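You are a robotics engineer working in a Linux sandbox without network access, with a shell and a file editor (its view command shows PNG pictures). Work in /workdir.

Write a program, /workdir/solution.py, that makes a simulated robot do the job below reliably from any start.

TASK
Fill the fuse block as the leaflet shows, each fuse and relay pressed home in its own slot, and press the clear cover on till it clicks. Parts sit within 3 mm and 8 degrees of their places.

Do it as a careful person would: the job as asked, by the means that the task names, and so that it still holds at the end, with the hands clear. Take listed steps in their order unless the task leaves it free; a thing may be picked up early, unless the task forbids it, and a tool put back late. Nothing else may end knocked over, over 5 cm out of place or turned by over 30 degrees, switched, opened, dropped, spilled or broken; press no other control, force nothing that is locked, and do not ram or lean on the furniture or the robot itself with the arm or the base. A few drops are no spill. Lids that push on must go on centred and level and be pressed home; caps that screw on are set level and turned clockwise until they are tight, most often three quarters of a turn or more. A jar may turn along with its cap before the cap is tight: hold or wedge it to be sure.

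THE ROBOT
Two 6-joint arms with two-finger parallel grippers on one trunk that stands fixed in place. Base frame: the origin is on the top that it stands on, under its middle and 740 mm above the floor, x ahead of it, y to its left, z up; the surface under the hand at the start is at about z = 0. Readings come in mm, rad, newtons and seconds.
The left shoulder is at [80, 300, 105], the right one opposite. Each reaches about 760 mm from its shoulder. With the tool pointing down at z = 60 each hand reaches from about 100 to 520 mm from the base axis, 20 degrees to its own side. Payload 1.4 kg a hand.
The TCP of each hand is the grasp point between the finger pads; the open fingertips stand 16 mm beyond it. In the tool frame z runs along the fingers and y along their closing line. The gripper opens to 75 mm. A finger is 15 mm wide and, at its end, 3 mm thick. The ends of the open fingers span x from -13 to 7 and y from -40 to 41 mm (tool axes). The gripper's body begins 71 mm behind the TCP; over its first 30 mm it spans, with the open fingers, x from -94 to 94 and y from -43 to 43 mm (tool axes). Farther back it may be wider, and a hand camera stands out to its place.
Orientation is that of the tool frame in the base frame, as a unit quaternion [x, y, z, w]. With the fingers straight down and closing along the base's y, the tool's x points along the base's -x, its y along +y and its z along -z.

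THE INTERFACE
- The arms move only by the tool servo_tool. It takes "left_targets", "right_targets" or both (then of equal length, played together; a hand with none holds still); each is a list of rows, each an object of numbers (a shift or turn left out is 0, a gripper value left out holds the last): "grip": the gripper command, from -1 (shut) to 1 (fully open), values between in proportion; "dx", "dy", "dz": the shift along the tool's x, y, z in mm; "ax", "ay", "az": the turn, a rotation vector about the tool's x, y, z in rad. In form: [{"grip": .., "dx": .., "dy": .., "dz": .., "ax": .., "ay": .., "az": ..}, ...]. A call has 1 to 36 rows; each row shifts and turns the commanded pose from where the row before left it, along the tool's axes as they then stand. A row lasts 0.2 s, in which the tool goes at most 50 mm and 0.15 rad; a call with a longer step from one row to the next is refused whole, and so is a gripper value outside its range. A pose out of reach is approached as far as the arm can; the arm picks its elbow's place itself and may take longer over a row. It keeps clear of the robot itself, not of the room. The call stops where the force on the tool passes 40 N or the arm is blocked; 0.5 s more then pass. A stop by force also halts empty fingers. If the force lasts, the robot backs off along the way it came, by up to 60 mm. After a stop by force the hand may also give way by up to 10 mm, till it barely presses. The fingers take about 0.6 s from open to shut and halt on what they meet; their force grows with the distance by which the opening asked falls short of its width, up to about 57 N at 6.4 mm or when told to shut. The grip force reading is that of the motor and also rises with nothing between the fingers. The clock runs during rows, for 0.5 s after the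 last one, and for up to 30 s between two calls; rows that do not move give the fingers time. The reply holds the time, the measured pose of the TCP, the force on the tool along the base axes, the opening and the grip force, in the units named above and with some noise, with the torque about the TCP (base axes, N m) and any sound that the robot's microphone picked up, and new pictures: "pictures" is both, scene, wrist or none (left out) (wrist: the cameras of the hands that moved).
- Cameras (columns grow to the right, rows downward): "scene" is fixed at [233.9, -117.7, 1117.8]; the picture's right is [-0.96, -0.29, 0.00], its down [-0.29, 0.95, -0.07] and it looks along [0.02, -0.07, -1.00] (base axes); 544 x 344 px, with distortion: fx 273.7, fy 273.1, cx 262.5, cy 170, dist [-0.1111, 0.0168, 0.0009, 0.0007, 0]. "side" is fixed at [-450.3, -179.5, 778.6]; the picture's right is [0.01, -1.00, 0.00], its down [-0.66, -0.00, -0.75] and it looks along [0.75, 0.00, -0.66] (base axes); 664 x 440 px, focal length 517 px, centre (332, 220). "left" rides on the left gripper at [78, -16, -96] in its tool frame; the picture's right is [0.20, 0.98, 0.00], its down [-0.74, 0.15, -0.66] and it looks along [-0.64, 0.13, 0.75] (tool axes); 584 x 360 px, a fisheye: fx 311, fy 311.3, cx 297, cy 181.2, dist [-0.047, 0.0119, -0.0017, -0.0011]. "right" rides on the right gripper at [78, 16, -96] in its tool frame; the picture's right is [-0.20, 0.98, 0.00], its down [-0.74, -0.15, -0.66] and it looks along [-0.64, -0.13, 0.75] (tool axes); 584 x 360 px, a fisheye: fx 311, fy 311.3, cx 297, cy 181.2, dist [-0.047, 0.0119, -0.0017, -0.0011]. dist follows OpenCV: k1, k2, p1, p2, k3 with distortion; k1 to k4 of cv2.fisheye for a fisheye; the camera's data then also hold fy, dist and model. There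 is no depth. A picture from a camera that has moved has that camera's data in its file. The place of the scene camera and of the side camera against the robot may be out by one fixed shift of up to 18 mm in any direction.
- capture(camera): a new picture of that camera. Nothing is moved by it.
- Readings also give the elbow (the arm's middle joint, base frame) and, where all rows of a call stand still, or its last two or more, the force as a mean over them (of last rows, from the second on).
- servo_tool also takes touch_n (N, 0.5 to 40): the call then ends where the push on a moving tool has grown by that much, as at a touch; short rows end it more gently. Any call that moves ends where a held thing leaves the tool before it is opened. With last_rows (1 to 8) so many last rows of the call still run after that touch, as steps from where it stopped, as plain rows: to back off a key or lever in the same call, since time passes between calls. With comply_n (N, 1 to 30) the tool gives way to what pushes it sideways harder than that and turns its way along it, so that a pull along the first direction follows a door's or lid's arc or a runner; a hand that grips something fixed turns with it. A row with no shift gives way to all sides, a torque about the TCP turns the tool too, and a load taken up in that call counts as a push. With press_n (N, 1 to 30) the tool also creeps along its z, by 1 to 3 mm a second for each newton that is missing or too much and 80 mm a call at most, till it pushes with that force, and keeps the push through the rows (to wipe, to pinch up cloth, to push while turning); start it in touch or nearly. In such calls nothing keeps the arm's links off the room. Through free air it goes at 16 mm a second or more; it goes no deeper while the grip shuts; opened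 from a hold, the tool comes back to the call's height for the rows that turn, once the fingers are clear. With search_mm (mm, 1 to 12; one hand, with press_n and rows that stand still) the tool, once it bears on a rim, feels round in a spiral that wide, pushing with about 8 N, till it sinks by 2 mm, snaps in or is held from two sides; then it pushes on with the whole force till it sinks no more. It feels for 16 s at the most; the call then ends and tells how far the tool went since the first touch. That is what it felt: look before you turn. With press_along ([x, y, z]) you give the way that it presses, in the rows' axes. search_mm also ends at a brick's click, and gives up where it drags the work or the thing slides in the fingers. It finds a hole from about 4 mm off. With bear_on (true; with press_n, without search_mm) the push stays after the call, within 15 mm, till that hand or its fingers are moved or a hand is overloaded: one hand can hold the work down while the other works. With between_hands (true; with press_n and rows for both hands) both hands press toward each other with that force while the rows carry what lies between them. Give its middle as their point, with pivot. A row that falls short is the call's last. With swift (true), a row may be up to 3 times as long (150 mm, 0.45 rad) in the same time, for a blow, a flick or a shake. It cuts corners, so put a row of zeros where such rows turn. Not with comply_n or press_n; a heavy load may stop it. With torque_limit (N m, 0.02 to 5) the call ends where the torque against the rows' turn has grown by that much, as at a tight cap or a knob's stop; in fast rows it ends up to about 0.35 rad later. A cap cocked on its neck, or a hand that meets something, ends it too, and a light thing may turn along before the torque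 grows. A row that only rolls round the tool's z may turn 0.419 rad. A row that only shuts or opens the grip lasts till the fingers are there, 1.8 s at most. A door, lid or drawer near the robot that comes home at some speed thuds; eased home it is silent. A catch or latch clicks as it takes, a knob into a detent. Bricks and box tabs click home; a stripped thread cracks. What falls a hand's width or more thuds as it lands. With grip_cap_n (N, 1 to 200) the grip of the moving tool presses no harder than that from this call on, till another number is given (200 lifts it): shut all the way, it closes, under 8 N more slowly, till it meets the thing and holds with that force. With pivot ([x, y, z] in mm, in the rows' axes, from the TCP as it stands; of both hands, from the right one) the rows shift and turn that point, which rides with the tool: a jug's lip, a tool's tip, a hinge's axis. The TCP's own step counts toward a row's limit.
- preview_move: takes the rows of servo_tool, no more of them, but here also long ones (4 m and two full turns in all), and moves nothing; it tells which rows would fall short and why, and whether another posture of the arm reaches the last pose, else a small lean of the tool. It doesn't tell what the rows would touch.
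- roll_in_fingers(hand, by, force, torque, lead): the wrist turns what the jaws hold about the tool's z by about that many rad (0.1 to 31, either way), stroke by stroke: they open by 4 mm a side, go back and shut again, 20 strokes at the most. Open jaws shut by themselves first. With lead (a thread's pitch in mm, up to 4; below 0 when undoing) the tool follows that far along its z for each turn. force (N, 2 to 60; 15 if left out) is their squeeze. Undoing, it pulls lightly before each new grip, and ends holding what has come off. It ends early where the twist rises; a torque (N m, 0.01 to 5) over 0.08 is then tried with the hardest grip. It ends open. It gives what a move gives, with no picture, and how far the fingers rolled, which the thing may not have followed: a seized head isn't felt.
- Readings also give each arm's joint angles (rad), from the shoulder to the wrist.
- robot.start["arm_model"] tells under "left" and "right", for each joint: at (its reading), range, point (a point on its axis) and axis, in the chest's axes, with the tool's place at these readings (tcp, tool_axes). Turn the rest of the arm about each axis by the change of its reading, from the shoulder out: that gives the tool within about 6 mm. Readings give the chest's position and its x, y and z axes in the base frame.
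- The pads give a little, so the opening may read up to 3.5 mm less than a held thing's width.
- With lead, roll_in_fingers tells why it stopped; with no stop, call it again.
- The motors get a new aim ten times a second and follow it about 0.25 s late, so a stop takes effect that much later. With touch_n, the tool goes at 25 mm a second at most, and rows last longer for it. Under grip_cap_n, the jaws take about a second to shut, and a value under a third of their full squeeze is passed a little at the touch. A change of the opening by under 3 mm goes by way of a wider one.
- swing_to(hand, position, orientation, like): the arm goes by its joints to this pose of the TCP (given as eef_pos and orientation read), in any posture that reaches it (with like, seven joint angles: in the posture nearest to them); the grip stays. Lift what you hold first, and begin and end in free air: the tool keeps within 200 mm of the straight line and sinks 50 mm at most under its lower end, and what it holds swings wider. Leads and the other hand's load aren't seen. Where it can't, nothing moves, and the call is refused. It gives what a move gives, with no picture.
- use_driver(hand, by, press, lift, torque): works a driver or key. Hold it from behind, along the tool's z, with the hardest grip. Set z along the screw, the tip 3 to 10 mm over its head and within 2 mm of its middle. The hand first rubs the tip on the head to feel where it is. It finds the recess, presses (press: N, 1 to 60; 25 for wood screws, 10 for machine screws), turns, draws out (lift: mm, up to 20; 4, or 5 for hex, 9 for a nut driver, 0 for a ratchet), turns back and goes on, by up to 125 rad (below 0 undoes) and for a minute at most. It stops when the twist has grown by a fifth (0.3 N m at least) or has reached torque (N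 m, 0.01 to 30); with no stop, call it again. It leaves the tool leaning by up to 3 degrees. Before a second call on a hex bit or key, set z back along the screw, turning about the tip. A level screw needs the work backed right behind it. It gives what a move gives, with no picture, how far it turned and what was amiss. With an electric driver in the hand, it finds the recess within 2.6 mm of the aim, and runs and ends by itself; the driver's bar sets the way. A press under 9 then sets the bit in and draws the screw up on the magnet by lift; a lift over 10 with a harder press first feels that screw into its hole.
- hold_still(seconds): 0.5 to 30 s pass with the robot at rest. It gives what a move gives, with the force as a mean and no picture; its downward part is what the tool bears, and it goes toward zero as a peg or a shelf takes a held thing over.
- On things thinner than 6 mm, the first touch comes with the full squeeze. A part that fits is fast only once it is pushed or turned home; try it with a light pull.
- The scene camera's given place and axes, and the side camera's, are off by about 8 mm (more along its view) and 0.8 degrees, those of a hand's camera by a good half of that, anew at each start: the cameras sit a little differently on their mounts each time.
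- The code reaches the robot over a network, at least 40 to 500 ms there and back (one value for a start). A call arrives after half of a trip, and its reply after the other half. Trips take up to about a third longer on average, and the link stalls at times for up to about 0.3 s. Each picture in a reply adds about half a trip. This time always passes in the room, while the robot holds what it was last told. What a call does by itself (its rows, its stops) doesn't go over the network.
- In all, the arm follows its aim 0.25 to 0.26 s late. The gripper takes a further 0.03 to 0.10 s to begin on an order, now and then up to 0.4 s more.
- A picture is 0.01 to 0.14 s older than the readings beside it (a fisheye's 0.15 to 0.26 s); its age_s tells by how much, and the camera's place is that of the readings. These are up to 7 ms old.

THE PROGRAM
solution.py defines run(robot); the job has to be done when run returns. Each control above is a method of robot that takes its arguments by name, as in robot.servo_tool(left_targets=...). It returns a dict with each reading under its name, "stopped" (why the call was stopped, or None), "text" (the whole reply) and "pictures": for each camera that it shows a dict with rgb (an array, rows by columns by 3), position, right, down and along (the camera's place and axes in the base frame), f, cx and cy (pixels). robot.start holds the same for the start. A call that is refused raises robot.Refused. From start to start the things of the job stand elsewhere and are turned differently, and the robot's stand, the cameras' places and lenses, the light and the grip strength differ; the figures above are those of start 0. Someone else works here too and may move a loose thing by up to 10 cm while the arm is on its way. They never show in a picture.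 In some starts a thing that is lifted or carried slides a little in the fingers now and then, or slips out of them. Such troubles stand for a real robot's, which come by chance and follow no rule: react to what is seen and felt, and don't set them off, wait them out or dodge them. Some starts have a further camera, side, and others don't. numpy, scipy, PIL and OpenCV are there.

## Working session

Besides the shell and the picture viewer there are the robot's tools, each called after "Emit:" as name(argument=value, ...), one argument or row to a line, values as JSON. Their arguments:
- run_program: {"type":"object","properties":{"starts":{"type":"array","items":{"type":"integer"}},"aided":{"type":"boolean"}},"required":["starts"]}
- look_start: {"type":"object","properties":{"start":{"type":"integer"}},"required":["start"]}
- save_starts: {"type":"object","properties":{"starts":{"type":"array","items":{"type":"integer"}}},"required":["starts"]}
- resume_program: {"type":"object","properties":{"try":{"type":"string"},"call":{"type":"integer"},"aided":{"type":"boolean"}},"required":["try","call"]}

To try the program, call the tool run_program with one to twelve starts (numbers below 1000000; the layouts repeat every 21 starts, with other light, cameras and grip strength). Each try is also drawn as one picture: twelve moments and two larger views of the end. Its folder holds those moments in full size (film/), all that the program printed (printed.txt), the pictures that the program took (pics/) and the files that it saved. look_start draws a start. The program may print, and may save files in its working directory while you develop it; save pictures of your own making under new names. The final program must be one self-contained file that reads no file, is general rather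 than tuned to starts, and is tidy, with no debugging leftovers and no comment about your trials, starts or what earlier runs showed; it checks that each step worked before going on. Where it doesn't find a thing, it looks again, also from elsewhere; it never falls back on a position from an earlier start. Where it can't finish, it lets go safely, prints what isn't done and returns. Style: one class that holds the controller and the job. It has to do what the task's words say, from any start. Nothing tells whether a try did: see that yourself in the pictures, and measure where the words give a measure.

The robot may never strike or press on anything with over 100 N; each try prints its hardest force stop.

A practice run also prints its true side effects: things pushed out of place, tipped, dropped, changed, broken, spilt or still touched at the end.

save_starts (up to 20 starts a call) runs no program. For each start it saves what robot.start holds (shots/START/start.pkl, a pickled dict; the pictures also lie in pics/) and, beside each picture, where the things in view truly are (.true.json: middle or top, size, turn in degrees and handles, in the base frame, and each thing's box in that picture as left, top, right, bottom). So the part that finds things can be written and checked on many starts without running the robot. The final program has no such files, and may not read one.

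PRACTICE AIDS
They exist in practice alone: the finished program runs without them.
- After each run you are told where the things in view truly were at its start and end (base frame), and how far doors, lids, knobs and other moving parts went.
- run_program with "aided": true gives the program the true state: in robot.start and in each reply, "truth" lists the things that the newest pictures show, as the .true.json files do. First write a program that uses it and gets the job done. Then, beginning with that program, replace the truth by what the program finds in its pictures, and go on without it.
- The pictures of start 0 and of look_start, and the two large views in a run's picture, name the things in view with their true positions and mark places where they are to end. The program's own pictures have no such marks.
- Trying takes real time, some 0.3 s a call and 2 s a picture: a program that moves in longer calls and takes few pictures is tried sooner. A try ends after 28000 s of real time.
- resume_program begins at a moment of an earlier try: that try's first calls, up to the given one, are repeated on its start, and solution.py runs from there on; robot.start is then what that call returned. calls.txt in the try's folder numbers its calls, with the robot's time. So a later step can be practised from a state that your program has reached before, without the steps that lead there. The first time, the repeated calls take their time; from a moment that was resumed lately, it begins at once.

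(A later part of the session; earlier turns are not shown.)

```bash
cd /workdir; mkdir -p tmp; cat > tmp/list.py <<'E'
import json,glob,pickle
for s in range(21):
    th={}
    for f in glob.glob(f'shots/{s}/pics/*.true.json'):
        for t in json.load(open(f))['things']:
            th[(t['name'],tuple(t['centre']))]=t
    d=pickle.load(open(f'shots/{s}/start.pkl','rb'))
    print('=== start',s,list(d['pictures']), d['left_eef_pos'],d['right_eef_pos'])
    for k in sorted(th): 
        t=th[k]; print('  ',t['name'],[int(c) for c in t['centre']],[int(c) for c in t['size']],'yaw',t['yaw'],'tilt',t['tilt'], {k:v for k,v in t.items() if k not in('name','centre','size','yaw','tilt','box','foot_top_z')} or '')
E
python3 tmp/list.py
```

```text
=== start 0 ['scene', 'right', 'left', 'side'] [305.9, 296.8, 179.1] [396.8, -296.8, 124.1]
   blue small fuse [218, -35, 10] [19, 5, 19] yaw 105.0 tilt 0 
   blue small fuse [410, -51, 10] [19, 5, 19] yaw 127.0 tilt 0 
   clear fuse cover [539, -246, 33] [197, 127, 66] yaw -25.0 tilt 0 
   fuse holder [110, 39, 9] [200, 92, 18] yaw -45.0 tilt 0 
   green maxi fuse [113, -166, 5] [29, 9, 34] yaw -154.0 tilt 90 
   green maxi fuse [280, -16, 16] [29, 9, 34] yaw 142.0 tilt 22 
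   grey cube relay [338, -428, 19] [28, 28, 38] yaw 160.0 tilt 0 
   grey cube relay [599, -407, 19] [28, 28, 38] yaw 155.0 tilt 0 
   leaflet [512, 83, 133] [420, 193, 265] yaw -47.0 tilt 0 
   orange maxi fuse [180, 248, 5] [29, 9, 34] yaw 61.0 tilt 90 
   red small fuse [346, -56, 10] [19, 5, 19] yaw -127.0 tilt 0 
   red small fuse [351, -4, 10] [19, 5, 19] yaw 166.0 tilt 0 
   relay holder [463, -371, 9] [200, 56, 18] yaw -45.0 tilt 0 
   white cube relay [289, -320, 19] [28, 28, 38] yaw -96.0 tilt 0 
   yellow small fuse [109, 120, 10] [19, 5, 19] yaw -11.0 tilt 0 
=== start 1 ['scene', 'right', 'left', 'side'] [396.9, 296.6, 116.5] [396.9, -296.8, 122.0]
   blue small fuse [136, -272, 10] [19, 5, 19] yaw 159.0 tilt 0 
   blue small fuse [155, -121, 10] [19, 5, 19] yaw 144.0 tilt 0 
   clear fuse cover [436, -454, 33] [197, 127, 66] yaw -104.0 tilt 0 
   fuse holder [255, 100, 9] [200, 92, 18] yaw -90.0 tilt 0 
   green maxi fuse [104, -107, 5] [29, 9, 34] yaw 39.0 tilt 90 
   green maxi fuse [403, -4, 5] [29, 9, 34] yaw 134.0 tilt 90 
   grey cube relay [373, -306, 19] [28, 28, 38] yaw 18.0 tilt 0 
   grey cube relay [381, -116, 19] [28, 28, 38] yaw -143.0 tilt 0 
   leaflet [565, -78, 133] [420, 193, 265] yaw -91.0 tilt 0 
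   orange maxi fuse [377, 120, 5] [29, 9, 34] yaw 39.0 tilt 90 
   red small fuse [132, 28, 10] [19, 5, 19] yaw 9.0 tilt 0 
   red small fuse [188, 159, 10] [19, 5, 19] yaw 19.0 tilt 0 
   relay holder [215, -440, 9] [200, 56, 18] yaw -90.0 tilt 0 
   white cube relay [310, -540, 19] [28, 28, 38] yaw 36.0 tilt 0 
   yellow small fuse [341, 185, 10] [19, 5, 19] yaw 144.0 tilt 0 
=== start 2 ['scene', 'right', 'left', 'side'] [396.3, 296.3, 116.8] [398.2, -296.8, 121.5]
   blue small fuse [429, -89, 10] [19, 5, 19] yaw -123.0 tilt 0 
   blue small fuse [462, -69, 10] [19, 5, 19] yaw 36.0 tilt 0 
   clear fuse cover [418, -576, 33] [197, 127, 66] yaw 100.0 tilt 0 
   fuse holder [305, 50, 9] [200, 92, 18] yaw -90.0 tilt 0 
   green maxi fuse [395, 23, 5] [29, 9, 34] yaw -14.0 tilt 90 
   green maxi fuse [423, 87, 5] [29, 9, 34] yaw -160.0 tilt 90 
   grey cube relay [167, -213, 19] [28, 28, 38] yaw 143.0 tilt 0 
   grey cube relay [287, -623, 19] [28, 28, 38] yaw -152.0 tilt 0 
   leaflet [621, -227, 133] [420, 193, 265] yaw -89.0 tilt 0 
   orange maxi fuse [282, 226, 5] [29, 9, 34] yaw 21.0 tilt 90 
   red small fuse [225, -109, 7] [19, 5, 19] yaw -177.0 tilt 90 
   relay holder [265, -490, 9] [200, 56, 18] yaw -90.0 tilt 0 
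   white cube relay [120, -442, 19] [28, 28, 38] yaw -150.0 tilt 0 
=== start 3 ['scene', 'right', 'left', 'side'] [297.9, 243.6, 127.3] [396.2, -296.5, 122.0]
   blue small fuse [231, 11, 10] [19, 5, 19] yaw -14.0 tilt 0 
   blue small fuse [527, -206, 3] [19, 5, 19] yaw -143.0 tilt 90 
   clear fuse cover [691, -374, 33] [197, 127, 66] yaw -27.0 tilt 0 
   fuse holder [180, -32, 9] [200, 92, 18] yaw -45.0 tilt 0 
   green maxi fuse [105, -63, 5] [29, 9, 34] yaw -52.0 tilt 90 
   green maxi fuse [413, -87, 5] [29, 9, 34] yaw 131.0 tilt 90 
   grey cube relay [349, -376, 19] [28, 28, 38] yaw 20.0 tilt 0 
   grey cube relay [472, -140, 19] [28, 28, 38] yaw -11.0 tilt 0 
   leaflet [548, 1, 133] [420, 193, 265] yaw -47.0 tilt 0 
   orange maxi fuse [349, -16, 5] [29, 9, 34] yaw 138.0 tilt 90 
   red small fuse [295, 46, 10] [19, 5, 19] yaw -110.0 tilt 0 
   red small fuse [308, -39, 10] [19, 5, 19] yaw 87.0 tilt 0 
   relay holder [534, -442, 9] [200, 56, 18] yaw -45.0 tilt 0 
   white cube relay [562, -270, 19] [28, 28, 38] yaw 59.0 tilt 0 
   yellow small fuse [76, -56, 3] [19, 5, 19] yaw -126.0 tilt 90 
=== start 4 ['scene', 'right', 'left', 'side'] [298.2, 243.1, 123.4] [175.0, -535.1, 121.8]
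   blue small fuse [364, -59, 3] [19, 5, 19] yaw 112.0 tilt 90 
   clear fuse cover [609, -307, 33] [197, 127, 66] yaw 138.0 tilt 0 
   fuse holder [184, -23, 9] [200, 92, 18] yaw -38.0 tilt 0 
   green maxi fuse [296, 46, 5] [29, 9, 34] yaw 3.0 tilt 90 
   green maxi fuse [345, -20, 5] [29, 9, 34] yaw 166.0 tilt 90 
   grey cube relay [455, -519, 19] [28, 28, 38] yaw -38.0 tilt 0 
   grey cube relay [458, -472, 14] [28, 28, 38] yaw -115.0 tilt 90 
   leaflet [573, 7, 133] [420, 193, 265] yaw -45.0 tilt 0 
   orange maxi fuse [193, 55, 5] [29, 9, 34] yaw 91.0 tilt 90 
   red small fuse [247, -146, 3] [19, 5, 19] yaw 130.0 tilt 90 
   red small fuse [398, -67, 10] [19, 5, 19] yaw -113.0 tilt 0 
   relay holder [534, -442, 9] [200, 56, 18] yaw -45.0 tilt 0 
   white cube relay [638, -447, 14] [28, 28, 38] yaw 150.0 tilt 90 
   yellow small fuse [185, 113, 10] [19, 5, 19] yaw 54.0 tilt 0 
=== start 5 ['scene', 'right', 'left', 'side'] [396.2, 296.9, 116.6] [397.6, -296.8, 121.5]
   blue small fuse [348, 126, 3] [19, 5, 19] yaw 109.0 tilt 90 
   blue small fuse [421, -264, 10] [19, 5, 19] yaw -115.0 tilt 0 
   clear fuse cover [486, -483, 33] [197, 127, 66] yaw 112.0 tilt 0 
   fuse holder [282, 55, 9] [200, 92, 18] yaw -97.0 tilt 0 
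   green maxi fuse [380, 65, 5] [29, 9, 34] yaw -136.0 tilt 90 
   green maxi fuse [454, 147, 5] [29, 9, 34] yaw 75.0 tilt 90 
   grey cube relay [195, -120, 19] [28, 28, 38] yaw -130.0 tilt 0 
   grey cube relay [371, -634, 19] [28, 28, 38] yaw -161.0 tilt 0 
   leaflet [590, -120, 133] [420, 193, 265] yaw -95.0 tilt 0 
   orange maxi fuse [264, -74, 9] [29, 9, 34] yaw 51.0 tilt 78 
   red small fuse [223, -219, 3] [19, 5, 19] yaw 2.0 tilt 90 
   red small fuse [342, 204, 10] [19, 5, 19] yaw -24.0 tilt 0 
   relay holder [265, -490, 9] [200, 56, 18] yaw -90.0 tilt 0 
   white cube relay [175, -332, 19] [28, 28, 38] yaw -97.0 tilt 0 
   yellow small fuse [379, -27, 10] [19, 5, 19] yaw -126.0 tilt 0 
=== start 6 ['scene', 'right', 'left', 'side'] [298.4, 243.4, 125.7] [396.1, -296.5, 121.6]
   blue small fuse [93, -104, 10] [19, 5, 19] yaw 75.0 tilt 0 
   blue small fuse [153, -118, 10] [19, 5, 19] yaw -175.0 tilt 0 
   clear fuse cover [666, -379, 33] [197, 127, 66] yaw 137.0 tilt 0 
   fuse holder [180, -32, 9] [200, 92, 18] yaw -45.0 tilt 0 
   green maxi fuse [359, -25, 5] [29, 9, 34] yaw 111.0 tilt 90 
   green maxi fuse [508, -150, 5] [29, 9, 34] yaw 106.0 tilt 90 
   grey cube relay [413, -83, 19] [28, 28, 38] yaw 9.0 tilt 0 
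   grey cube relay [557, -198, 19] [28, 28, 38] yaw 18.0 tilt 0 
   leaflet [593, -1, 133] [420, 193, 265] yaw -45.0 tilt 0 
   orange maxi fuse [254, 72, 5] [29, 9, 34] yaw 54.0 tilt 90 
   red small fuse [208, 45, 10] [19, 5, 19] yaw -128.0 tilt 0 
   red small fuse [329, -333, 10] [19, 5, 19] yaw -1.0 tilt 0 
   relay holder [534, -442, 9] [200, 56, 18] yaw -45.0 tilt 0 
   white cube relay [367, -380, 19] [28, 28, 38] yaw -175.0 tilt 0 
   yellow small fuse [162, -163, 10] [19, 5, 19] yaw -72.0 tilt 0 
=== start 7 ['scene', 'right', 'left', 'side'] [298.1, 243.0, 127.4] [396.1, -296.7, 124.4]
   blue small fuse [165, 148, 10] [19, 5, 19] yaw 165.0 tilt 0 
   blue small fuse [233, 145, 10] [19, 5, 19] yaw 147.0 tilt 0 
   clear fuse cover [680, -349, 33] [197, 127, 66] yaw -156.0 tilt 0 
   fuse holder [145, 4, 9] [200, 92, 18] yaw -45.0 tilt 0 
   green maxi fuse [238, 44, 5] [29, 9, 34] yaw 94.0 tilt 90 
   green maxi fuse [297, -8, 5] [29, 9, 34] yaw 27.0 tilt 90 
   grey cube relay [410, -404, 19] [28, 28, 38] yaw 166.0 tilt 0 
   grey cube relay [502, -275, 19] [28, 28, 38] yaw 72.0 tilt 0 
   leaflet [558, 34, 133] [420, 193, 265] yaw -45.0 tilt 0 
   orange maxi fuse [267, 137, 5] [29, 9, 34] yaw 83.0 tilt 90 
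   red small fuse [226, -87, 10] [19, 5, 19] yaw 77.0 tilt 0 
   red small fuse [248, -226, 10] [19, 5, 19] yaw 60.0 tilt 0 
   relay holder [499, -407, 9] [200, 56, 18] yaw -45.0 tilt 0 
   white cube relay [437, -70, 19] [28, 28, 38] yaw 43.0 tilt 0 
   yellow small fuse [291, 21, 10] [19, 5, 19] yaw 114.0 tilt 0 
=== start 8 ['scene', 'right', 'left', 'side'] [297.4, 243.8, 130.1] [396.9, -296.9, 122.2]
   blue small fuse [88, -73, 10] [19, 5, 19] yaw 45.0 tilt 0 
   blue small fuse [546, -133, 10] [19, 5, 19] yaw -116.0 tilt 0 
   clear fuse cover [680, -370, 33] [197, 127, 66] yaw -72.0 tilt 0 
   fuse holder [180, -32, 9] [200, 92, 18] yaw -45.0 tilt 0 
   green maxi fuse [257, 149, 5] [29, 9, 34] yaw -34.0 tilt 90 
   green maxi fuse [367, -12, 5] [29, 9, 34] yaw 118.0 tilt 90 
   grey cube relay [348, -549, 19] [28, 28, 38] yaw 124.0 tilt 0 
   grey cube relay [568, -202, 19] [28, 28, 38] yaw 52.0 tilt 0 
   leaflet [556, 41, 133] [420, 193, 265] yaw -45.0 tilt 0 
   orange maxi fuse [260, 35, 5] [29, 9, 34] yaw -103.0 tilt 90 
   red small fuse [83, 54, 10] [19, 5, 19] yaw 175.0 tilt 0 
   red small fuse [373, -95, 3] [19, 5, 19] yaw -138.0 tilt 90 
   relay holder [534, -442, 9] [200, 56, 18] yaw -45.0 tilt 0 
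   white cube relay [501, -301, 19] [28, 28, 38] yaw -131.0 tilt 0 
   yellow small fuse [220, -162, 10] [19, 5, 19] yaw 72.0 tilt 0 
=== start 9 ['scene', 'right', 'left', 'side'] [297.1, 243.7, 140.8] [397.1, -296.8, 122.1]
   blue small fuse [150, -164, 10] [19, 5, 19] yaw -100.0 tilt 0 
   blue small fuse [293, -303, 10] [19, 5, 19] yaw 40.0 tilt 0 
   clear fuse cover [650, -348, 33] [197, 127, 66] yaw -44.0 tilt 0 
   fuse holder [180, -32, 9] [200, 92, 18] yaw -45.0 tilt 0 
   green maxi fuse [101, -79, 5] [29, 9, 34] yaw 133.0 tilt 90 
   green maxi fuse [321, -16, 5] [29, 9, 34] yaw -8.0 tilt 90 
   grey cube relay [440, -498, 19] [28, 28, 38] yaw -105.0 tilt 0 
   grey cube relay [539, -229, 19] [28, 28, 38] yaw 158.0 tilt 0 
   leaflet [535, 15, 133] [420, 193, 265] yaw -42.0 tilt 0 
   orange maxi fuse [307, -73, 8] [29, 9, 34] yaw 7.0 tilt 75 
   red small fuse [105, 111, 10] [19, 5, 19] yaw 89.0 tilt 0 
   red small fuse [221, 27, 10] [19, 5, 19] yaw -112.0 tilt 0 
   relay holder [534, -442, 9] [200, 56, 18] yaw -45.0 tilt 0 
   white cube relay [292, -491, 19] [28, 28, 38] yaw -120.0 tilt 0 
   yellow small fuse [443, -140, 10] [19, 5, 19] yaw -155.0 tilt 0 
=== start 10 ['scene', 'right', 'left', 'side'] [387.4, 220.7, 122.5] [392.8, -296.5, 123.5]
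   blue small fuse [93, -99, 10] [19, 5, 19] yaw -39.0 tilt 0 
   blue small fuse [375, -5, 10] [19, 5, 19] yaw -67.0 tilt 0 
   clear fuse cover [645, -380, 33] [197, 127, 66] yaw 131.0 tilt 0 
   fuse holder [180, -32, 9] [200, 92, 18] yaw -45.0 tilt 0 
   green maxi fuse [111, -51, 5] [29, 9, 34] yaw 40.0 tilt 90 
   green maxi fuse [387, -65, 5] [29, 9, 34] yaw -149.0 tilt 90 
   grey cube relay [417, -430, 19] [28, 28, 38] yaw -123.0 tilt 0 
   grey cube relay [574, -218, 19] [28, 28, 38] yaw -126.0 tilt 0 
   leaflet [564, -21, 133] [420, 193, 265] yaw -45.0 tilt 0 
   orange maxi fuse [264, -371, 5] [29, 9, 34] yaw -163.0 tilt 90 
   red small fuse [175, 104, 10] [19, 5, 19] yaw -43.0 tilt 0 
   red small fuse [283, 1, 10] [19, 5, 19] yaw 143.0 tilt 0 
   relay holder [534, -442, 9] [200, 56, 18] yaw -45.0 tilt 0 
   white cube relay [281, -301, 19] [28, 28, 38] yaw 118.0 tilt 0 
   yellow small fuse [156, -106, 10] [19, 5, 19] yaw -125.0 tilt 0 
=== start 11 ['scene', 'right', 'left', 'side'] [297.8, 243.4, 135.6] [397.0, -296.5, 129.9]
   blue small fuse [255, -107, 13] [19, 5, 19] yaw -159.0 tilt 90 
   blue small fuse [308, -35, 10] [19, 5, 19] yaw -48.0 tilt 0 
   clear fuse cover [600, -302, 33] [197, 127, 66] yaw -43.0 tilt 0 
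   fuse holder [145, 4, 9] [200, 92, 18] yaw -45.0 tilt 0 
   green maxi fuse [307, 56, 5] [29, 9, 34] yaw -116.0 tilt 90 
   green maxi fuse [381, -30, 5] [29, 9, 34] yaw -37.0 tilt 90 
   grey cube relay [342, -448, 19] [28, 28, 38] yaw -100.0 tilt 0 
   grey cube relay [453, -139, 19] [28, 28, 38] yaw -171.0 tilt 0 
   leaflet [569, 10, 133] [420, 193, 265] yaw -47.0 tilt 0 
   orange maxi fuse [312, 153, 5] [29, 9, 34] yaw -80.0 tilt 90 
   red small fuse [83, -93, 10] [19, 5, 19] yaw -79.0 tilt 0 
   red small fuse [153, -191, 10] [19, 5, 19] yaw 163.0 tilt 0 
   relay holder [499, -407, 9] [200, 56, 18] yaw -45.0 tilt 0 
   white cube relay [598, -540, 19] [28, 28, 38] yaw 145.0 tilt 0 
   yellow small fuse [268, -32, 10] [19, 5, 19] yaw -135.0 tilt 0 
=== start 12 ['scene', 'right', 'left', 'side'] [397.5, 297.2, 118.5] [395.0, -296.5, 123.1]
   blue small fuse [201, -174, 10] [19, 5, 19] yaw -53.0 tilt 0 
   blue small fuse [407, -45, 10] [19, 5, 19] yaw -121.0 tilt 0 
   clear fuse cover [501, -524, 33] [197, 127, 66] yaw -171.0 tilt 0 
   fuse holder [305, 50, 9] [200, 92, 18] yaw -90.0 tilt 0 
   green maxi fuse [184, -26, 5] [29, 9, 34] yaw -11.0 tilt 90 
   green maxi fuse [276, 201, 5] [29, 9, 34] yaw -105.0 tilt 90 
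   grey cube relay [135, -443, 19] [28, 28, 38] yaw 162.0 tilt 0 
   grey cube relay [376, -424, 14] [28, 28, 38] yaw -73.0 tilt 90 
   leaflet [573, -133, 133] [420, 193, 265] yaw -90.0 tilt 0 
   orange maxi fuse [412, 22, 5] [29, 9, 34] yaw -122.0 tilt 90 
   red small fuse [232, -227, 13] [19, 5, 19] yaw 101.0 tilt 90 
   red small fuse [350, -20, 22] [19, 5, 19] yaw 0.0 tilt 0 
   relay holder [287, -516, 9] [200, 56, 18] yaw -94.0 tilt 0 
   white cube relay [180, -314, 19] [28, 28, 38] yaw -100.0 tilt 0 
   yellow small fuse [326, -106, 13] [19, 5, 19] yaw 50.0 tilt 90 
=== start 13 ['scene', 'right', 'left', 'side'] [294.8, 243.4, 147.5] [396.2, -296.6, 122.3]
   blue small fuse [357, -15, 10] [19, 5, 19] yaw -167.0 tilt 0 
   blue small fuse [520, -119, 10] [19, 5, 19] yaw -35.0 tilt 0 
   clear fuse cover [709, -348, 33] [197, 127, 66] yaw -142.0 tilt 0 
   fuse holder [180, -32, 9] [200, 92, 18] yaw -45.0 tilt 0 
   green maxi fuse [325, -52, 5] [29, 9, 34] yaw -143.0 tilt 90 
   green maxi fuse [431, -52, 5] [29, 9, 34] yaw 147.0 tilt 90 
   grey cube relay [228, -308, 19] [28, 28, 38] yaw -126.0 tilt 0 
   grey cube relay [314, -341, 19] [28, 28, 38] yaw -37.0 tilt 0 
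   leaflet [593, -1, 133] [420, 193, 265] yaw -45.0 tilt 0 
   orange maxi fuse [168, -191, 5] [29, 9, 34] yaw -17.0 tilt 90 
   red small fuse [165, 69, 10] [19, 5, 19] yaw -77.0 tilt 0 
   red small fuse [463, -100, 10] [19, 5, 19] yaw -76.0 tilt 0 
   relay holder [534, -442, 9] [200, 56, 18] yaw -45.0 tilt 0 
   white cube relay [566, -322, 19] [28, 28, 38] yaw -41.0 tilt 0 
   yellow small fuse [142, -134, 10] [19, 5, 19] yaw -104.0 tilt 0 
=== start 14 ['scene', 'right', 'left', 'side'] [396.1, 296.5, 116.9] [396.7, -296.5, 122.4]
   blue small fuse [184, 324, 10] [19, 5, 19] yaw -174.0 tilt 0 
   blue small fuse [429, 507, 10] [19, 5, 19] yaw -42.0 tilt 0 
   clear fuse cover [537, -16, 33] [197, 127, 66] yaw -65.0 tilt 0 
   fuse holder [305, 550, 9] [200, 92, 18] yaw -90.0 tilt 0 
   green maxi fuse [164, 279, 5] [29, 9, 34] yaw -13.0 tilt 90 
   green maxi fuse [444, 659, 5] [29, 9, 34] yaw 44.0 tilt 90 
   grey cube relay [157, -3, 19] [28, 28, 38] yaw 69.0 tilt 0 
   grey cube relay [440, 231, 19] [28, 28, 38] yaw -130.0 tilt 0 
   leaflet [625, 361, 133] [420, 193, 265] yaw -89.0 tilt 0 
   orange maxi fuse [264, 708, 5] [29, 9, 34] yaw -147.0 tilt 90 
   red small fuse [176, 483, 10] [19, 5, 19] yaw -166.0 tilt 0 
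   red small fuse [197, 552, 10] [19, 5, 19] yaw 154.0 tilt 0 
   relay holder [265, 10, 9] [200, 56, 18] yaw -90.0 tilt 0 
   white cube relay [287, -148, 19] [28, 28, 38] yaw -40.0 tilt 0 
   yellow small fuse [425, 344, 10] [19, 5, 19] yaw 104.0 tilt 0 
=== start 15 ['scene', 'right', 'left', 'side'] [387.3, 220.8, 125.4] [396.1, -296.8, 122.3]
   blue small fuse [198, 45, 10] [19, 5, 19] yaw 92.0 tilt 0 
   blue small fuse [284, -27, 10] [19, 5, 19] yaw 114.0 tilt 0 
   clear fuse cover [735, -361, 33] [197, 127, 66] yaw -179.0 tilt 0 
   fuse holder [180, -32, 9] [200, 92, 18] yaw -45.0 tilt 0 
   green maxi fuse [203, -285, 5] [29, 9, 34] yaw 63.0 tilt 90 
   green maxi fuse [498, -162, 5] [29, 9, 34] yaw 99.0 tilt 90 
   grey cube relay [503, -607, 19] [28, 28, 38] yaw 21.0 tilt 0 
   grey cube relay [506, -290, 19] [28, 28, 38] yaw 136.0 tilt 0 
   leaflet [575, -15, 133] [420, 193, 265] yaw -43.0 tilt 0 
   orange maxi fuse [239, -142, 7] [29, 9, 34] yaw 26.0 tilt 71 
   red small fuse [135, -153, 10] [19, 5, 19] yaw 95.0 tilt 0 
   red small fuse [324, -306, 3] [19, 5, 19] yaw -102.0 tilt 90 
   relay holder [534, -442, 9] [200, 56, 18] yaw -45.0 tilt 0 
   white cube relay [256, -428, 19] [28, 28, 38] yaw -138.0 tilt 0 
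=== start 16 ['scene', 'right', 'left', 'side'] [392.3, 296.9, 117.2] [396.8, -296.9, 121.8]
   blue small fuse [176, 17, 10] [19, 5, 19] yaw -167.0 tilt 0 
   blue small fuse [459, 20, 10] [19, 5, 19] yaw 124.0 tilt 0 
   clear fuse cover [538, -466, 33] [197, 127, 66] yaw -173.0 tilt 0 
   fuse holder [305, 150, 9] [200, 92, 18] yaw -90.0 tilt 0 
   green maxi fuse [285, 25, 9] [29, 9, 34] yaw -35.0 tilt 72 
   green maxi fuse [486, 153, 5] [29, 9, 34] yaw -66.0 tilt 90 
   grey cube relay [184, -53, 19] [28, 28, 38] yaw -129.0 tilt 0 
   grey cube relay [382, -299, 19] [28, 28, 38] yaw -156.0 tilt 0 
   leaflet [596, -122, 133] [420, 193, 265] yaw -85.0 tilt 0 
   orange maxi fuse [411, 208, 5] [29, 9, 34] yaw 51.0 tilt 90 
   red small fuse [195, 179, 10] [19, 5, 19] yaw -2.0 tilt 0 
   red small fuse [403, -137, 10] [19, 5, 19] yaw -149.0 tilt 0 
   relay holder [265, -390, 9] [200, 56, 18] yaw -90.0 tilt 0 
   white cube relay [202, -349, 19] [28, 28, 38] yaw 86.0 tilt 0 
   yellow small fuse [205, -126, 10] [19, 5, 19] yaw 91.0 tilt 0 
=== start 17 ['scene', 'right', 'left', 'side'] [305.4, 296.9, 178.5] [396.8, -296.4, 122.0]
   blue small fuse [288, 42, 10] [19, 5, 19] yaw -175.0 tilt 0 
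   blue small fuse [407, -122, 10] [19, 5, 19] yaw -154.0 tilt 0 
   clear fuse cover [681, -370, 33] [197, 127, 66] yaw -60.0 tilt 0 
   fuse holder [180, -32, 9] [200, 92, 18] yaw -45.0 tilt 0 
   green maxi fuse [146, -64, 23] [29, 9, 34] yaw 133.0 tilt 1 
   green maxi fuse [175, 100, 5] [29, 9, 34] yaw -75.0 tilt 90 
   grey cube relay [337, -404, 19] [28, 28, 38] yaw 104.0 tilt 0 
   grey cube relay [515, -305, 19] [28, 28, 38] yaw 36.0 tilt 0 
   leaflet [519, 29, 133] [420, 193, 265] yaw -46.0 tilt 0 
   orange maxi fuse [264, -270, 5] [29, 9, 34] yaw -23.0 tilt 90 
   red small fuse [257, 66, 10] [19, 5, 19] yaw 48.0 tilt 0 
   red small fuse [428, -70, 10] [19, 5, 19] yaw -25.0 tilt 0 
   relay holder [534, -442, 9] [200, 56, 18] yaw -45.0 tilt 0 
   white cube relay [349, -503, 19] [28, 28, 38] yaw 173.0 tilt 0 
   yellow small fuse [103, -40, 10] [19, 5, 19] yaw -51.0 tilt 0 
=== start 18 ['scene', 'right', 'left', 'side'] [398.5, 296.0, 115.7] [397.5, -296.6, 121.6]
   clear fuse cover [517, -567, 33] [197, 127, 66] yaw 10.0 tilt 0 
   fuse holder [305, 50, 9] [200, 92, 18] yaw -90.0 tilt 0 
   green maxi fuse [335, -73, 8] [29, 9, 34] yaw -156.0 tilt 101 
   green maxi fuse [481, -168, 5] [29, 9, 34] yaw 25.0 tilt 90 
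   grey cube relay [194, -308, 19] [28, 28, 38] yaw 61.0 tilt 0 
   grey cube relay [434, -233, 19] [28, 28, 38] yaw -172.0 tilt 0 
   leaflet [621, -205, 133] [420, 193, 265] yaw -89.0 tilt 0 
   orange maxi fuse [444, -77, 5] [29, 9, 34] yaw -67.0 tilt 90 
   red small fuse [421, -19, 10] [19, 5, 19] yaw 45.0 tilt 0 
   red small fuse [432, -138, 10] [19, 5, 19] yaw 143.0 tilt 0 
   relay holder [265, -490, 9] [200, 56, 18] yaw -90.0 tilt 0 
   white cube relay [354, -661, 19] [28, 28, 38] yaw 145.0 tilt 0 
   yellow small fuse [224, -179, 10] [19, 5, 19] yaw -135.0 tilt 0 
=== start 19 ['scene', 'right', 'left', 'side'] [395.8, 296.9, 115.2] [398.7, -296.6, 121.3]
   blue small fuse [346, -8, 10] [19, 5, 19] yaw -32.0 tilt 0 
   blue small fuse [395, 0, 10] [19, 5, 19] yaw -96.0 tilt 0 
   clear fuse cover [387, -479, 33] [197, 127, 66] yaw -12.0 tilt 0 
   fuse holder [255, 100, 9] [200, 92, 18] yaw -90.0 tilt 0 
   green maxi fuse [147, -230, 5] [29, 9, 34] yaw -93.0 tilt 90 
   green maxi fuse [396, -263, 5] [29, 9, 34] yaw -119.0 tilt 90 
   grey cube relay [122, -103, 19] [28, 28, 38] yaw 88.0 tilt 0 
   grey cube relay [374, -226, 14] [28, 28, 38] yaw 37.0 tilt 90 
   leaflet [548, -157, 133] [420, 193, 265] yaw -86.0 tilt 0 
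   orange maxi fuse [179, 46, 5] [29, 9, 34] yaw -132.0 tilt 90 
   red small fuse [187, 138, 10] [19, 5, 19] yaw -44.0 tilt 0 
   red small fuse [400, -89, 10] [19, 5, 19] yaw -106.0 tilt 0 
   relay holder [215, -440, 9] [200, 56, 18] yaw -90.0 tilt 0 
   white cube relay [275, -322, 19] [28, 28, 38] yaw -173.0 tilt 0 
   yellow small fuse [389, -122, 10] [19, 5, 19] yaw 171.0 tilt 0 
=== start 20 ['scene', 'right', 'left', 'side'] [299.1, 242.9, 119.0] [397.7, -296.8, 121.8]
   blue small fuse [397, -83, 10] [19, 5, 19] yaw -72.0 tilt 0 
   blue small fuse [499, -163, 10] [19, 5, 19] yaw 115.0 tilt 0 
   clear fuse cover [655, -331, 33] [197, 127, 66] yaw -50.0 tilt 0 
   fuse holder [180, -32, 9] [200, 92, 18] yaw -45.0 tilt 0 
   green maxi fuse [422, -132, 5] [29, 9, 34] yaw 70.0 tilt 90 
   green maxi fuse [485, -104, 5] [29, 9, 34] yaw 78.0 tilt 90 
   grey cube relay [421, -438, 19] [28, 28, 38] yaw 16.0 tilt 0 
   grey cube relay [553, -383, 19] [28, 28, 38] yaw -55.0 tilt 0 
   leaflet [593, -1, 133] [420, 193, 265] yaw -45.0 tilt 0 
   orange maxi fuse [347, -47, 5] [29, 9, 34] yaw -67.0 tilt 90 
   red small fuse [161, 110, 10] [19, 5, 19] yaw -2.0 tilt 0 
   red small fuse [325, -313, 3] [19, 5, 19] yaw 133.0 tilt 90 
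   relay holder [534, -442, 9] [200, 56, 18] yaw -45.0 tilt 0 
   white cube relay [483, -511, 19] [28, 28, 38] yaw -51.0 tilt 0 
   yellow small fuse [190, -191, 10] [19, 5, 19] yaw -119.0 tilt 0 
```

```bash
cd /workdir; cat > tmp/mont.py <<'E'
import cv2,sys,numpy as np
def mont(files,cols,scale=1,out='tmp/m.png',labels=None):
    ims=[cv2.imread(f) if isinstance(f,str) else f for f in files]
    ims=[cv2.resize(i,None,fx=scale,fy=scale,interpolation=cv2.INTER_CUBIC) for i in ims]
    h=max(i.shape[0] for i in ims); w=max(i.shape[1] for i in ims)
    rows=(len(ims)+cols-1)//cols
    M=np.zeros((rows*h,cols*w,3),np.uint8)
    for k,i in enumerate(ims):
        M[k//cols*h:k//cols*h+i.shape[0],k%cols*w:k%cols*w+i.shape[1]]=i
        if labels: cv2.putText(M,str(labels[k]),(k%cols*w+3,k//cols*h+14),0,0.5,(0,255,255),1)
    cv2.imwrite(out,M)
if __name__=='__main__':
    mont(sys.argv[4:],int(sys.argv[2]),float(sys.argv[3]),sys.argv[1],labels=[f.split('/')[-1] for f in sys.argv[4:]])
E
python3 tmp/mont.py tmp/m.png 2 1.3 shots/{1,2,3,14}/pics/000_side.png; python3 tmp/mont.py tmp/m2.png 3 1.1 shots/{1,2,3,14,5,12}/pics/000_scene.png; ls shots/*/pics/000_side.png | wc -l
```

```text
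40
```

View /workdir/tmp/m.png

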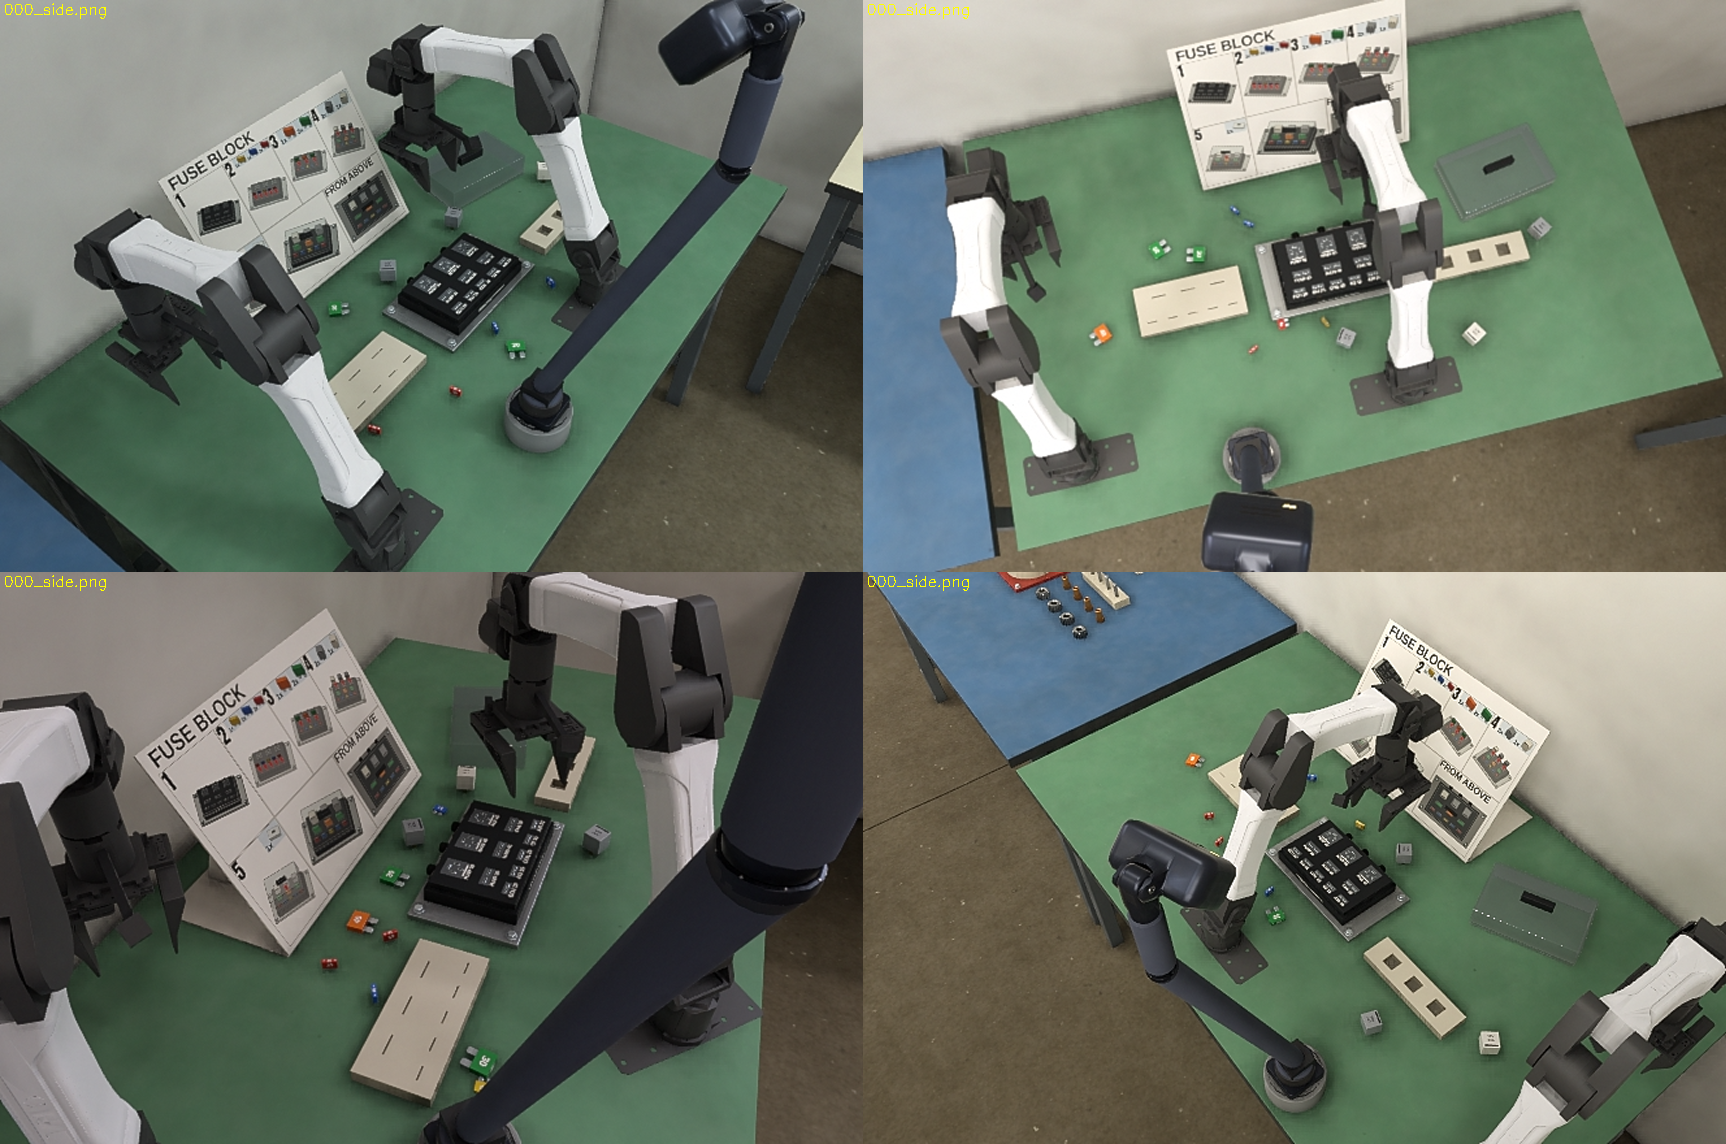

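View /workdir/tmp/m2.png

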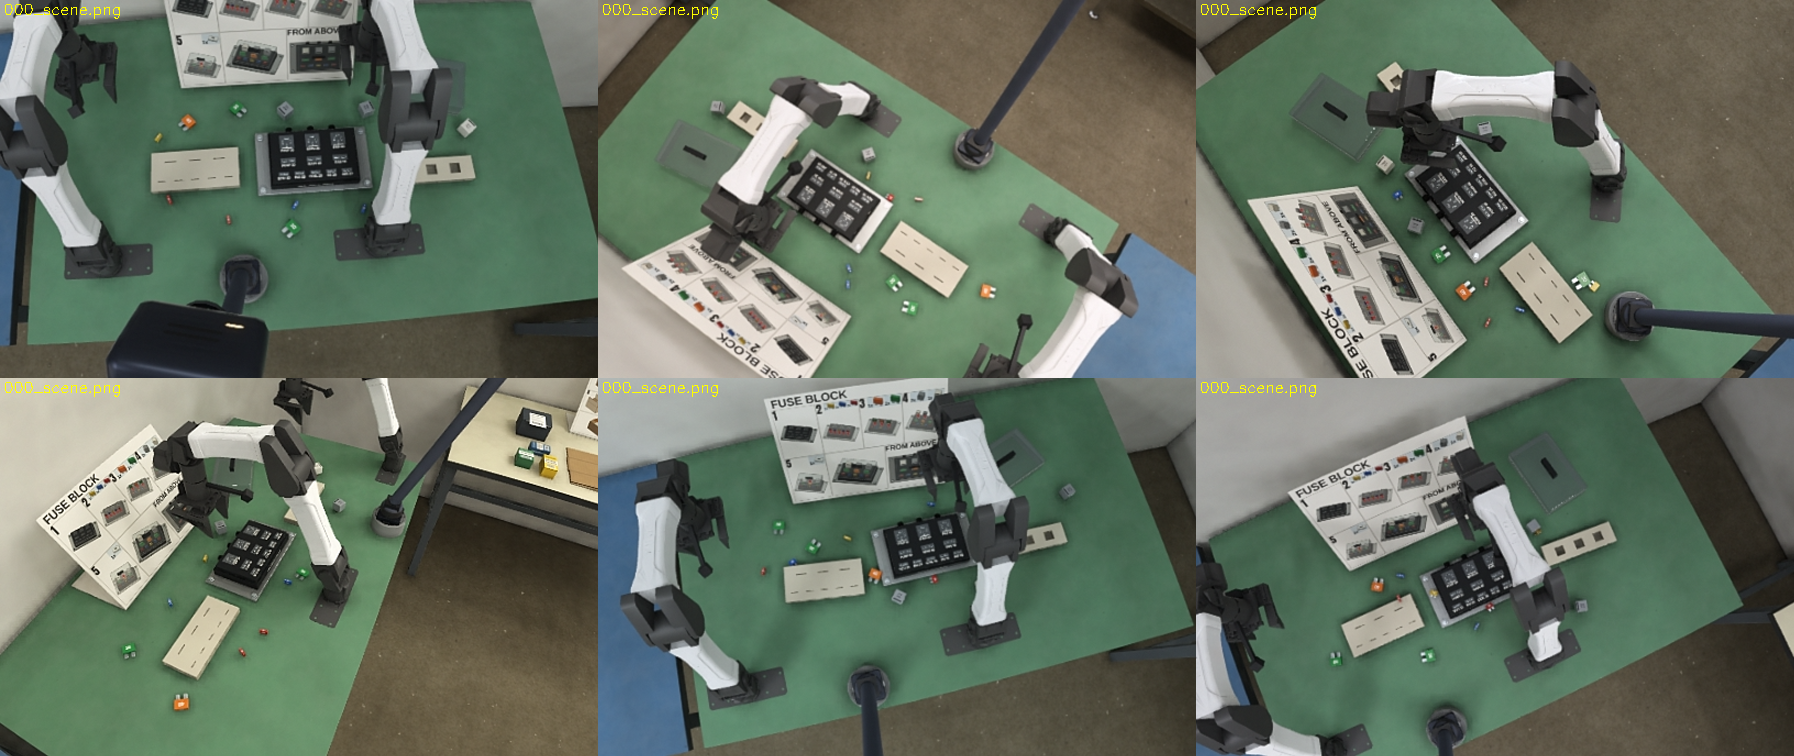

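```bash
cd /workdir; python3 - <<'E'
import json,glob
def th(s):
    o={}
    for f in glob.glob(f'shots/{s}/pics/*.true.json'):
        for t in json.load(open(f))['things']: o[(t['name'],tuple(t['centre']))]=t
    return o
for s in range(19):
    a,b=th(s),th(s+21); print(s,len(a),len(b),len(set(a)&set(b)),end=' | ')
E
cat > solution.py <<'E'
import numpy as np, os, sys, pickle, time
from scipy.spatial.transform import Rotation as Rot
def run(robot):
    print(os.getcwd(), sys.version, os.listdir('.'), os.path.exists('/workdir/tmp/list.py'))
    print([a for a in dir(robot) if not a.startswith('_')])
    st={'r':robot.start}
    h='right'
    def pose(): 
        r=st['r']; return np.array(r[h+'_eef_pos']), Rot.from_quat(r[h+'_orientation']).as_matrix()
    cmd=list(pose())
    def go(p,R,pics='wrist'):
        p=np.array(p,float)
        p0,R0=cmd
        rv=Rot.from_matrix(R0.T@R).as_rotvec()
        n=int(max(np.linalg.norm(p-p0)/30,np.linalg.norm(rv)/0.12))+1
        rows=[]
        for i in range(n):
            Ri=R0@Rot.from_rotvec(rv*i/n).as_matrix()
            d=Ri.T@(p-p0)/n
            rows.append(dict(dx=d[0],dy=d[1],dz=d[2],ax=rv[0]/n,ay=rv[1]/n,az=rv[2]/n))
        rows+=[{'dx':0}]*2
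        r=robot.servo_tool(right_targets=rows,pictures=pics); st['r']=r
        cmd[:]=[p,R]
        q,Q=pose()
        print('cmd',p,'err',np.round(q-p,1),np.round(np.degrees(Rot.from_matrix(Q@R.T).as_rotvec()),1),r['stopped'],r['right_ft_force'],r['right_joint angles'])
        return r
    D=np.diag([-1.,1,-1])
    def ori(yaw=0,pitch=0,roll=0): return Rot.from_euler('ZYX',[yaw,-pitch,roll],degrees=True).as_matrix()@D
    r=go([330,-170,140],ori(0,0))
    print(r['text'])
    go([330,-170,100],ori(0,0))
    go([300,-170,70],ori(0,0))
    go([330,-170,90],ori(0,-20))
    go([300,-170,70],ori(0,-20))
    go([300,-130,60],ori(0,-20))
    go([300,-210,60],ori(0,-20))
    go([400,-170,120],ori(0,10))
    go([430,-200,100],ori(0,15))
    go([440,-100,170],ori(0,25))
    go([440,-30,170],ori(0,25))
    go([440,-200,200],ori(0,35))
    print(robot.preview_move(right_targets=[{'dz':-200}]))
E
```

```text
0 15 15 15 | 1 15 15 15 | 2 13 15 13 | 3 15 15 15 | 4 14 15 14 | 5 15 15 15 | 6 15 15 15 | 7 15 15 15 | 8 15 14 14 | 9 15 15 15 | 10 15 15 15 | 11 15 15 15 | 12 15 15 15 | 13 15 15 15 | 14 15 15 15 | 15 14 14 14 | 16 15 15 15 | 17 15 15 15 | 18 13 15 13 | 
```

Emit:
run_program(
  starts=[1],
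)

```text
start 1: the program ran to its end; ended at 22 s after 13 calls; force stops 0; side effects: none; picture: runs/004_start1/film.png
truly, at the start (base frame, mm): red small fuse middle [188.0, 159.0, 10.0], turned 19.0 degrees; blue small fuse middle [136.0, -272.0, 10.0], turned 159.0 degrees; yellow small fuse middle [341.0, 185.0, 10.0], turned 144.0 degrees; blue small fuse middle [155.0, -121.0, 10.0], turned 144.0 degrees; red small fuse middle [132.0, 28.0, 10.0], turned 9.0 degrees; green maxi fuse middle [104.0, -107.0, 5.0], turned 39.0 degrees; orange maxi fuse middle [377.0, 120.0, 5.0], turned 39.0 degrees; green maxi fuse middle [403.0, -4.0, 5.0], turned 134.0 degrees; white cube relay middle [310.0, -540.0, 19.0], turned 36.0 degrees; grey cube relay middle [381.0, -116.0, 19.0], turned -143.0 degrees; grey cube relay middle [373.0, -306.0, 19.0], turned 18.0 degrees; clear fuse cover middle [436.0, -454.0, 33.0], turned -104.0 degrees; relay holder middle [215.0, -440.0, 9.0], turned -90.0 degrees; fuse holder middle [255.0, 100.0, 9.0], turned -90.0 degrees; leaflet middle [565.0, -78.0, 133.0], turned -91.0 degrees
truly, at the end (base frame, mm): red small fuse middle [188.0, 159.0, 10.0], turned 19.0 degrees; blue small fuse middle [136.0, -272.0, 10.0], turned 159.0 degrees; yellow small fuse middle [341.0, 185.0, 10.0], turned 144.0 degrees; blue small fuse middle [155.0, -121.0, 10.0], turned 144.0 degrees; red small fuse middle [132.0, 28.0, 10.0], turned 9.0 degrees; green maxi fuse middle [104.0, -107.0, 5.0], turned 39.0 degrees; orange maxi fuse middle [377.0, 120.0, 5.0], turned 39.0 degrees; green maxi fuse middle [403.0, -4.0, 5.0], turned 134.0 degrees; white cube relay middle [310.0, -540.0, 19.0], turned 36.0 degrees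; grey cube relay middle [381.0, -116.0, 19.0], turned -143.0 degrees; grey cube relay middle [373.0, -306.0, 19.0], turned 18.0 degrees; clear fuse cover middle [436.0, -454.0, 33.0], turned -104.0 degrees; leaflet middle [565.0, -78.0, 133.0], turned -91.0 degrees; fuse holder middle [255.0, 100.0, 9.0], turned -90.0 degrees; relay holder middle [215.0, -440.0, 9.0], turned -90.0 degrees
90.0, 298.9, 347.0]
right_eef_pos: [331.4, -169.1, 138.9]
right_orientation: [-0.002, 1.0, 0.003, -0.002]
right_ft_force: [2.2, 0.5, -0.4]
right_mean force: [1.74, 0.39, 0.22]
right_torque: [0.08, -0.03, 0.01]
right_width: 75.1
right_gripper_force: 0.0
right_joint angles: [0.391, 0.271, 0.0, 1.463, 1.41, 1.564, 0.387]
right_elbow: [141.2, -267.3, 359.0]
right joints allow a turn about the tool's z of: [1.571, -2.618]
chest position: [-0.2, 0.2, 105.1]
chest axes: [[1.0, 0.0, 0.0], [0.0, 1.0, 0.0], [0.0, 0.0, 1.0]]
cmd [ 330. -170.  100.] err [0.  0.8 0.3] [0.3 0.3 0.1] None [1.5, -0.3, 1.1] [0.391, 0.265, 0.0, 1.623, 1.257, 1.564, 0.391]
cmd [ 300. -170.   70.] err [0.6 0.5 0.2] [0.2 0.3 0.1] None [3.3, 1.2, 1.0] [0.426, 0.182, 0.0, 1.847, 1.117, 1.564, 0.424]
cmd [ 330. -170.   90.] err [-2.3 -1.1 -1.3] [-0.1 -1.5  0.1] None [-3.0, -1.0, 0.0] [0.344, 0.543, 0.0, 1.379, 1.525, 1.466, 0.325]
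cmd [ 300. -170.   70.] err [-0.6 -2.  -3. ] [-0.2 -1.   0.2] None [3.6, 0.6, 0.1] [0.367, 0.461, 0.0, 1.597, 1.398, 1.457, 0.347]
cmd [ 300. -130.   60.] err [ -0.8 -15.4   4.3] [-1.4 -1.4  0.4] None [-1.9, -6.3, 3.0] [0.443, 0.501, 0.0, 1.545, 1.403, 1.457, 0.426]
cmd [ 300. -210.   60.] err [ 6.2 20.9  4.5] [ 4.6 -3.5 -1.6] None [2.5, 5.0, 5.6] [0.281, 0.405, 0.0, 1.669, 1.323, 1.408, 0.274]
cmd [ 400. -170.  120.] err [-4.3 -0.6 -4.1] [0.1 0.  0.1] None [-0.5, 0.2, -0.8] [0.353, 0.342, 0.0, 1.442, 1.192, 1.628, 0.346]
cmd [ 430. -200.  100.] err [-2.7  1.7  1.9] [ 0.3 -0.7 -0.2] None [0.0, 0.9, -0.3] [0.271, 0.335, 0.0, 1.511, 1.028, 1.639, 0.265]
cmd [ 440. -100.  170.] err [-2.9 -3.1  0.6] [ 0.2 -1.2  0. ] None [-3.5, -1.6, -3.6] [0.52, 0.391, 0.0, 1.189, 1.157, 1.787, 0.475]
cmd [440. -30. 170.] err [-4.7 -1.4  1.7] [ 0.2 -1.1  0. ] None [-3.9, -3.9, -2.7] [0.665, 0.607, 0.0, 0.848, 1.314, 1.843, 0.614]
cmd [ 440. -200.  200.] err [-2.  -1.   0.4] [-0.2 -0.7 -0.1] None [3.4, 2.7, 4.1] [0.305, 0.091, 0.0, 1.506, 0.944, 1.752, 0.25]
{'stopped': None, 'text': 'right hand would fall short: row 1 (row 1: joint 4 at its end (1 is at the shoulder); short by 43.0 mm and 0.0 rad; no clear posture reaches the last pose from here; it does with the tool turned by [0.157, -0.192, 0.105] rad about the base axes)', 'right hand would fall short': 'row 1 (row 1: joint 4 at its end (1 is at the shoulder); short by 43.0 mm and 0.0 rad; no clear posture reaches the last pose from here; it does with the tool turned by [0.157, -0.192, 0.105] rad about the base axes)', 'pictures': {}}
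```

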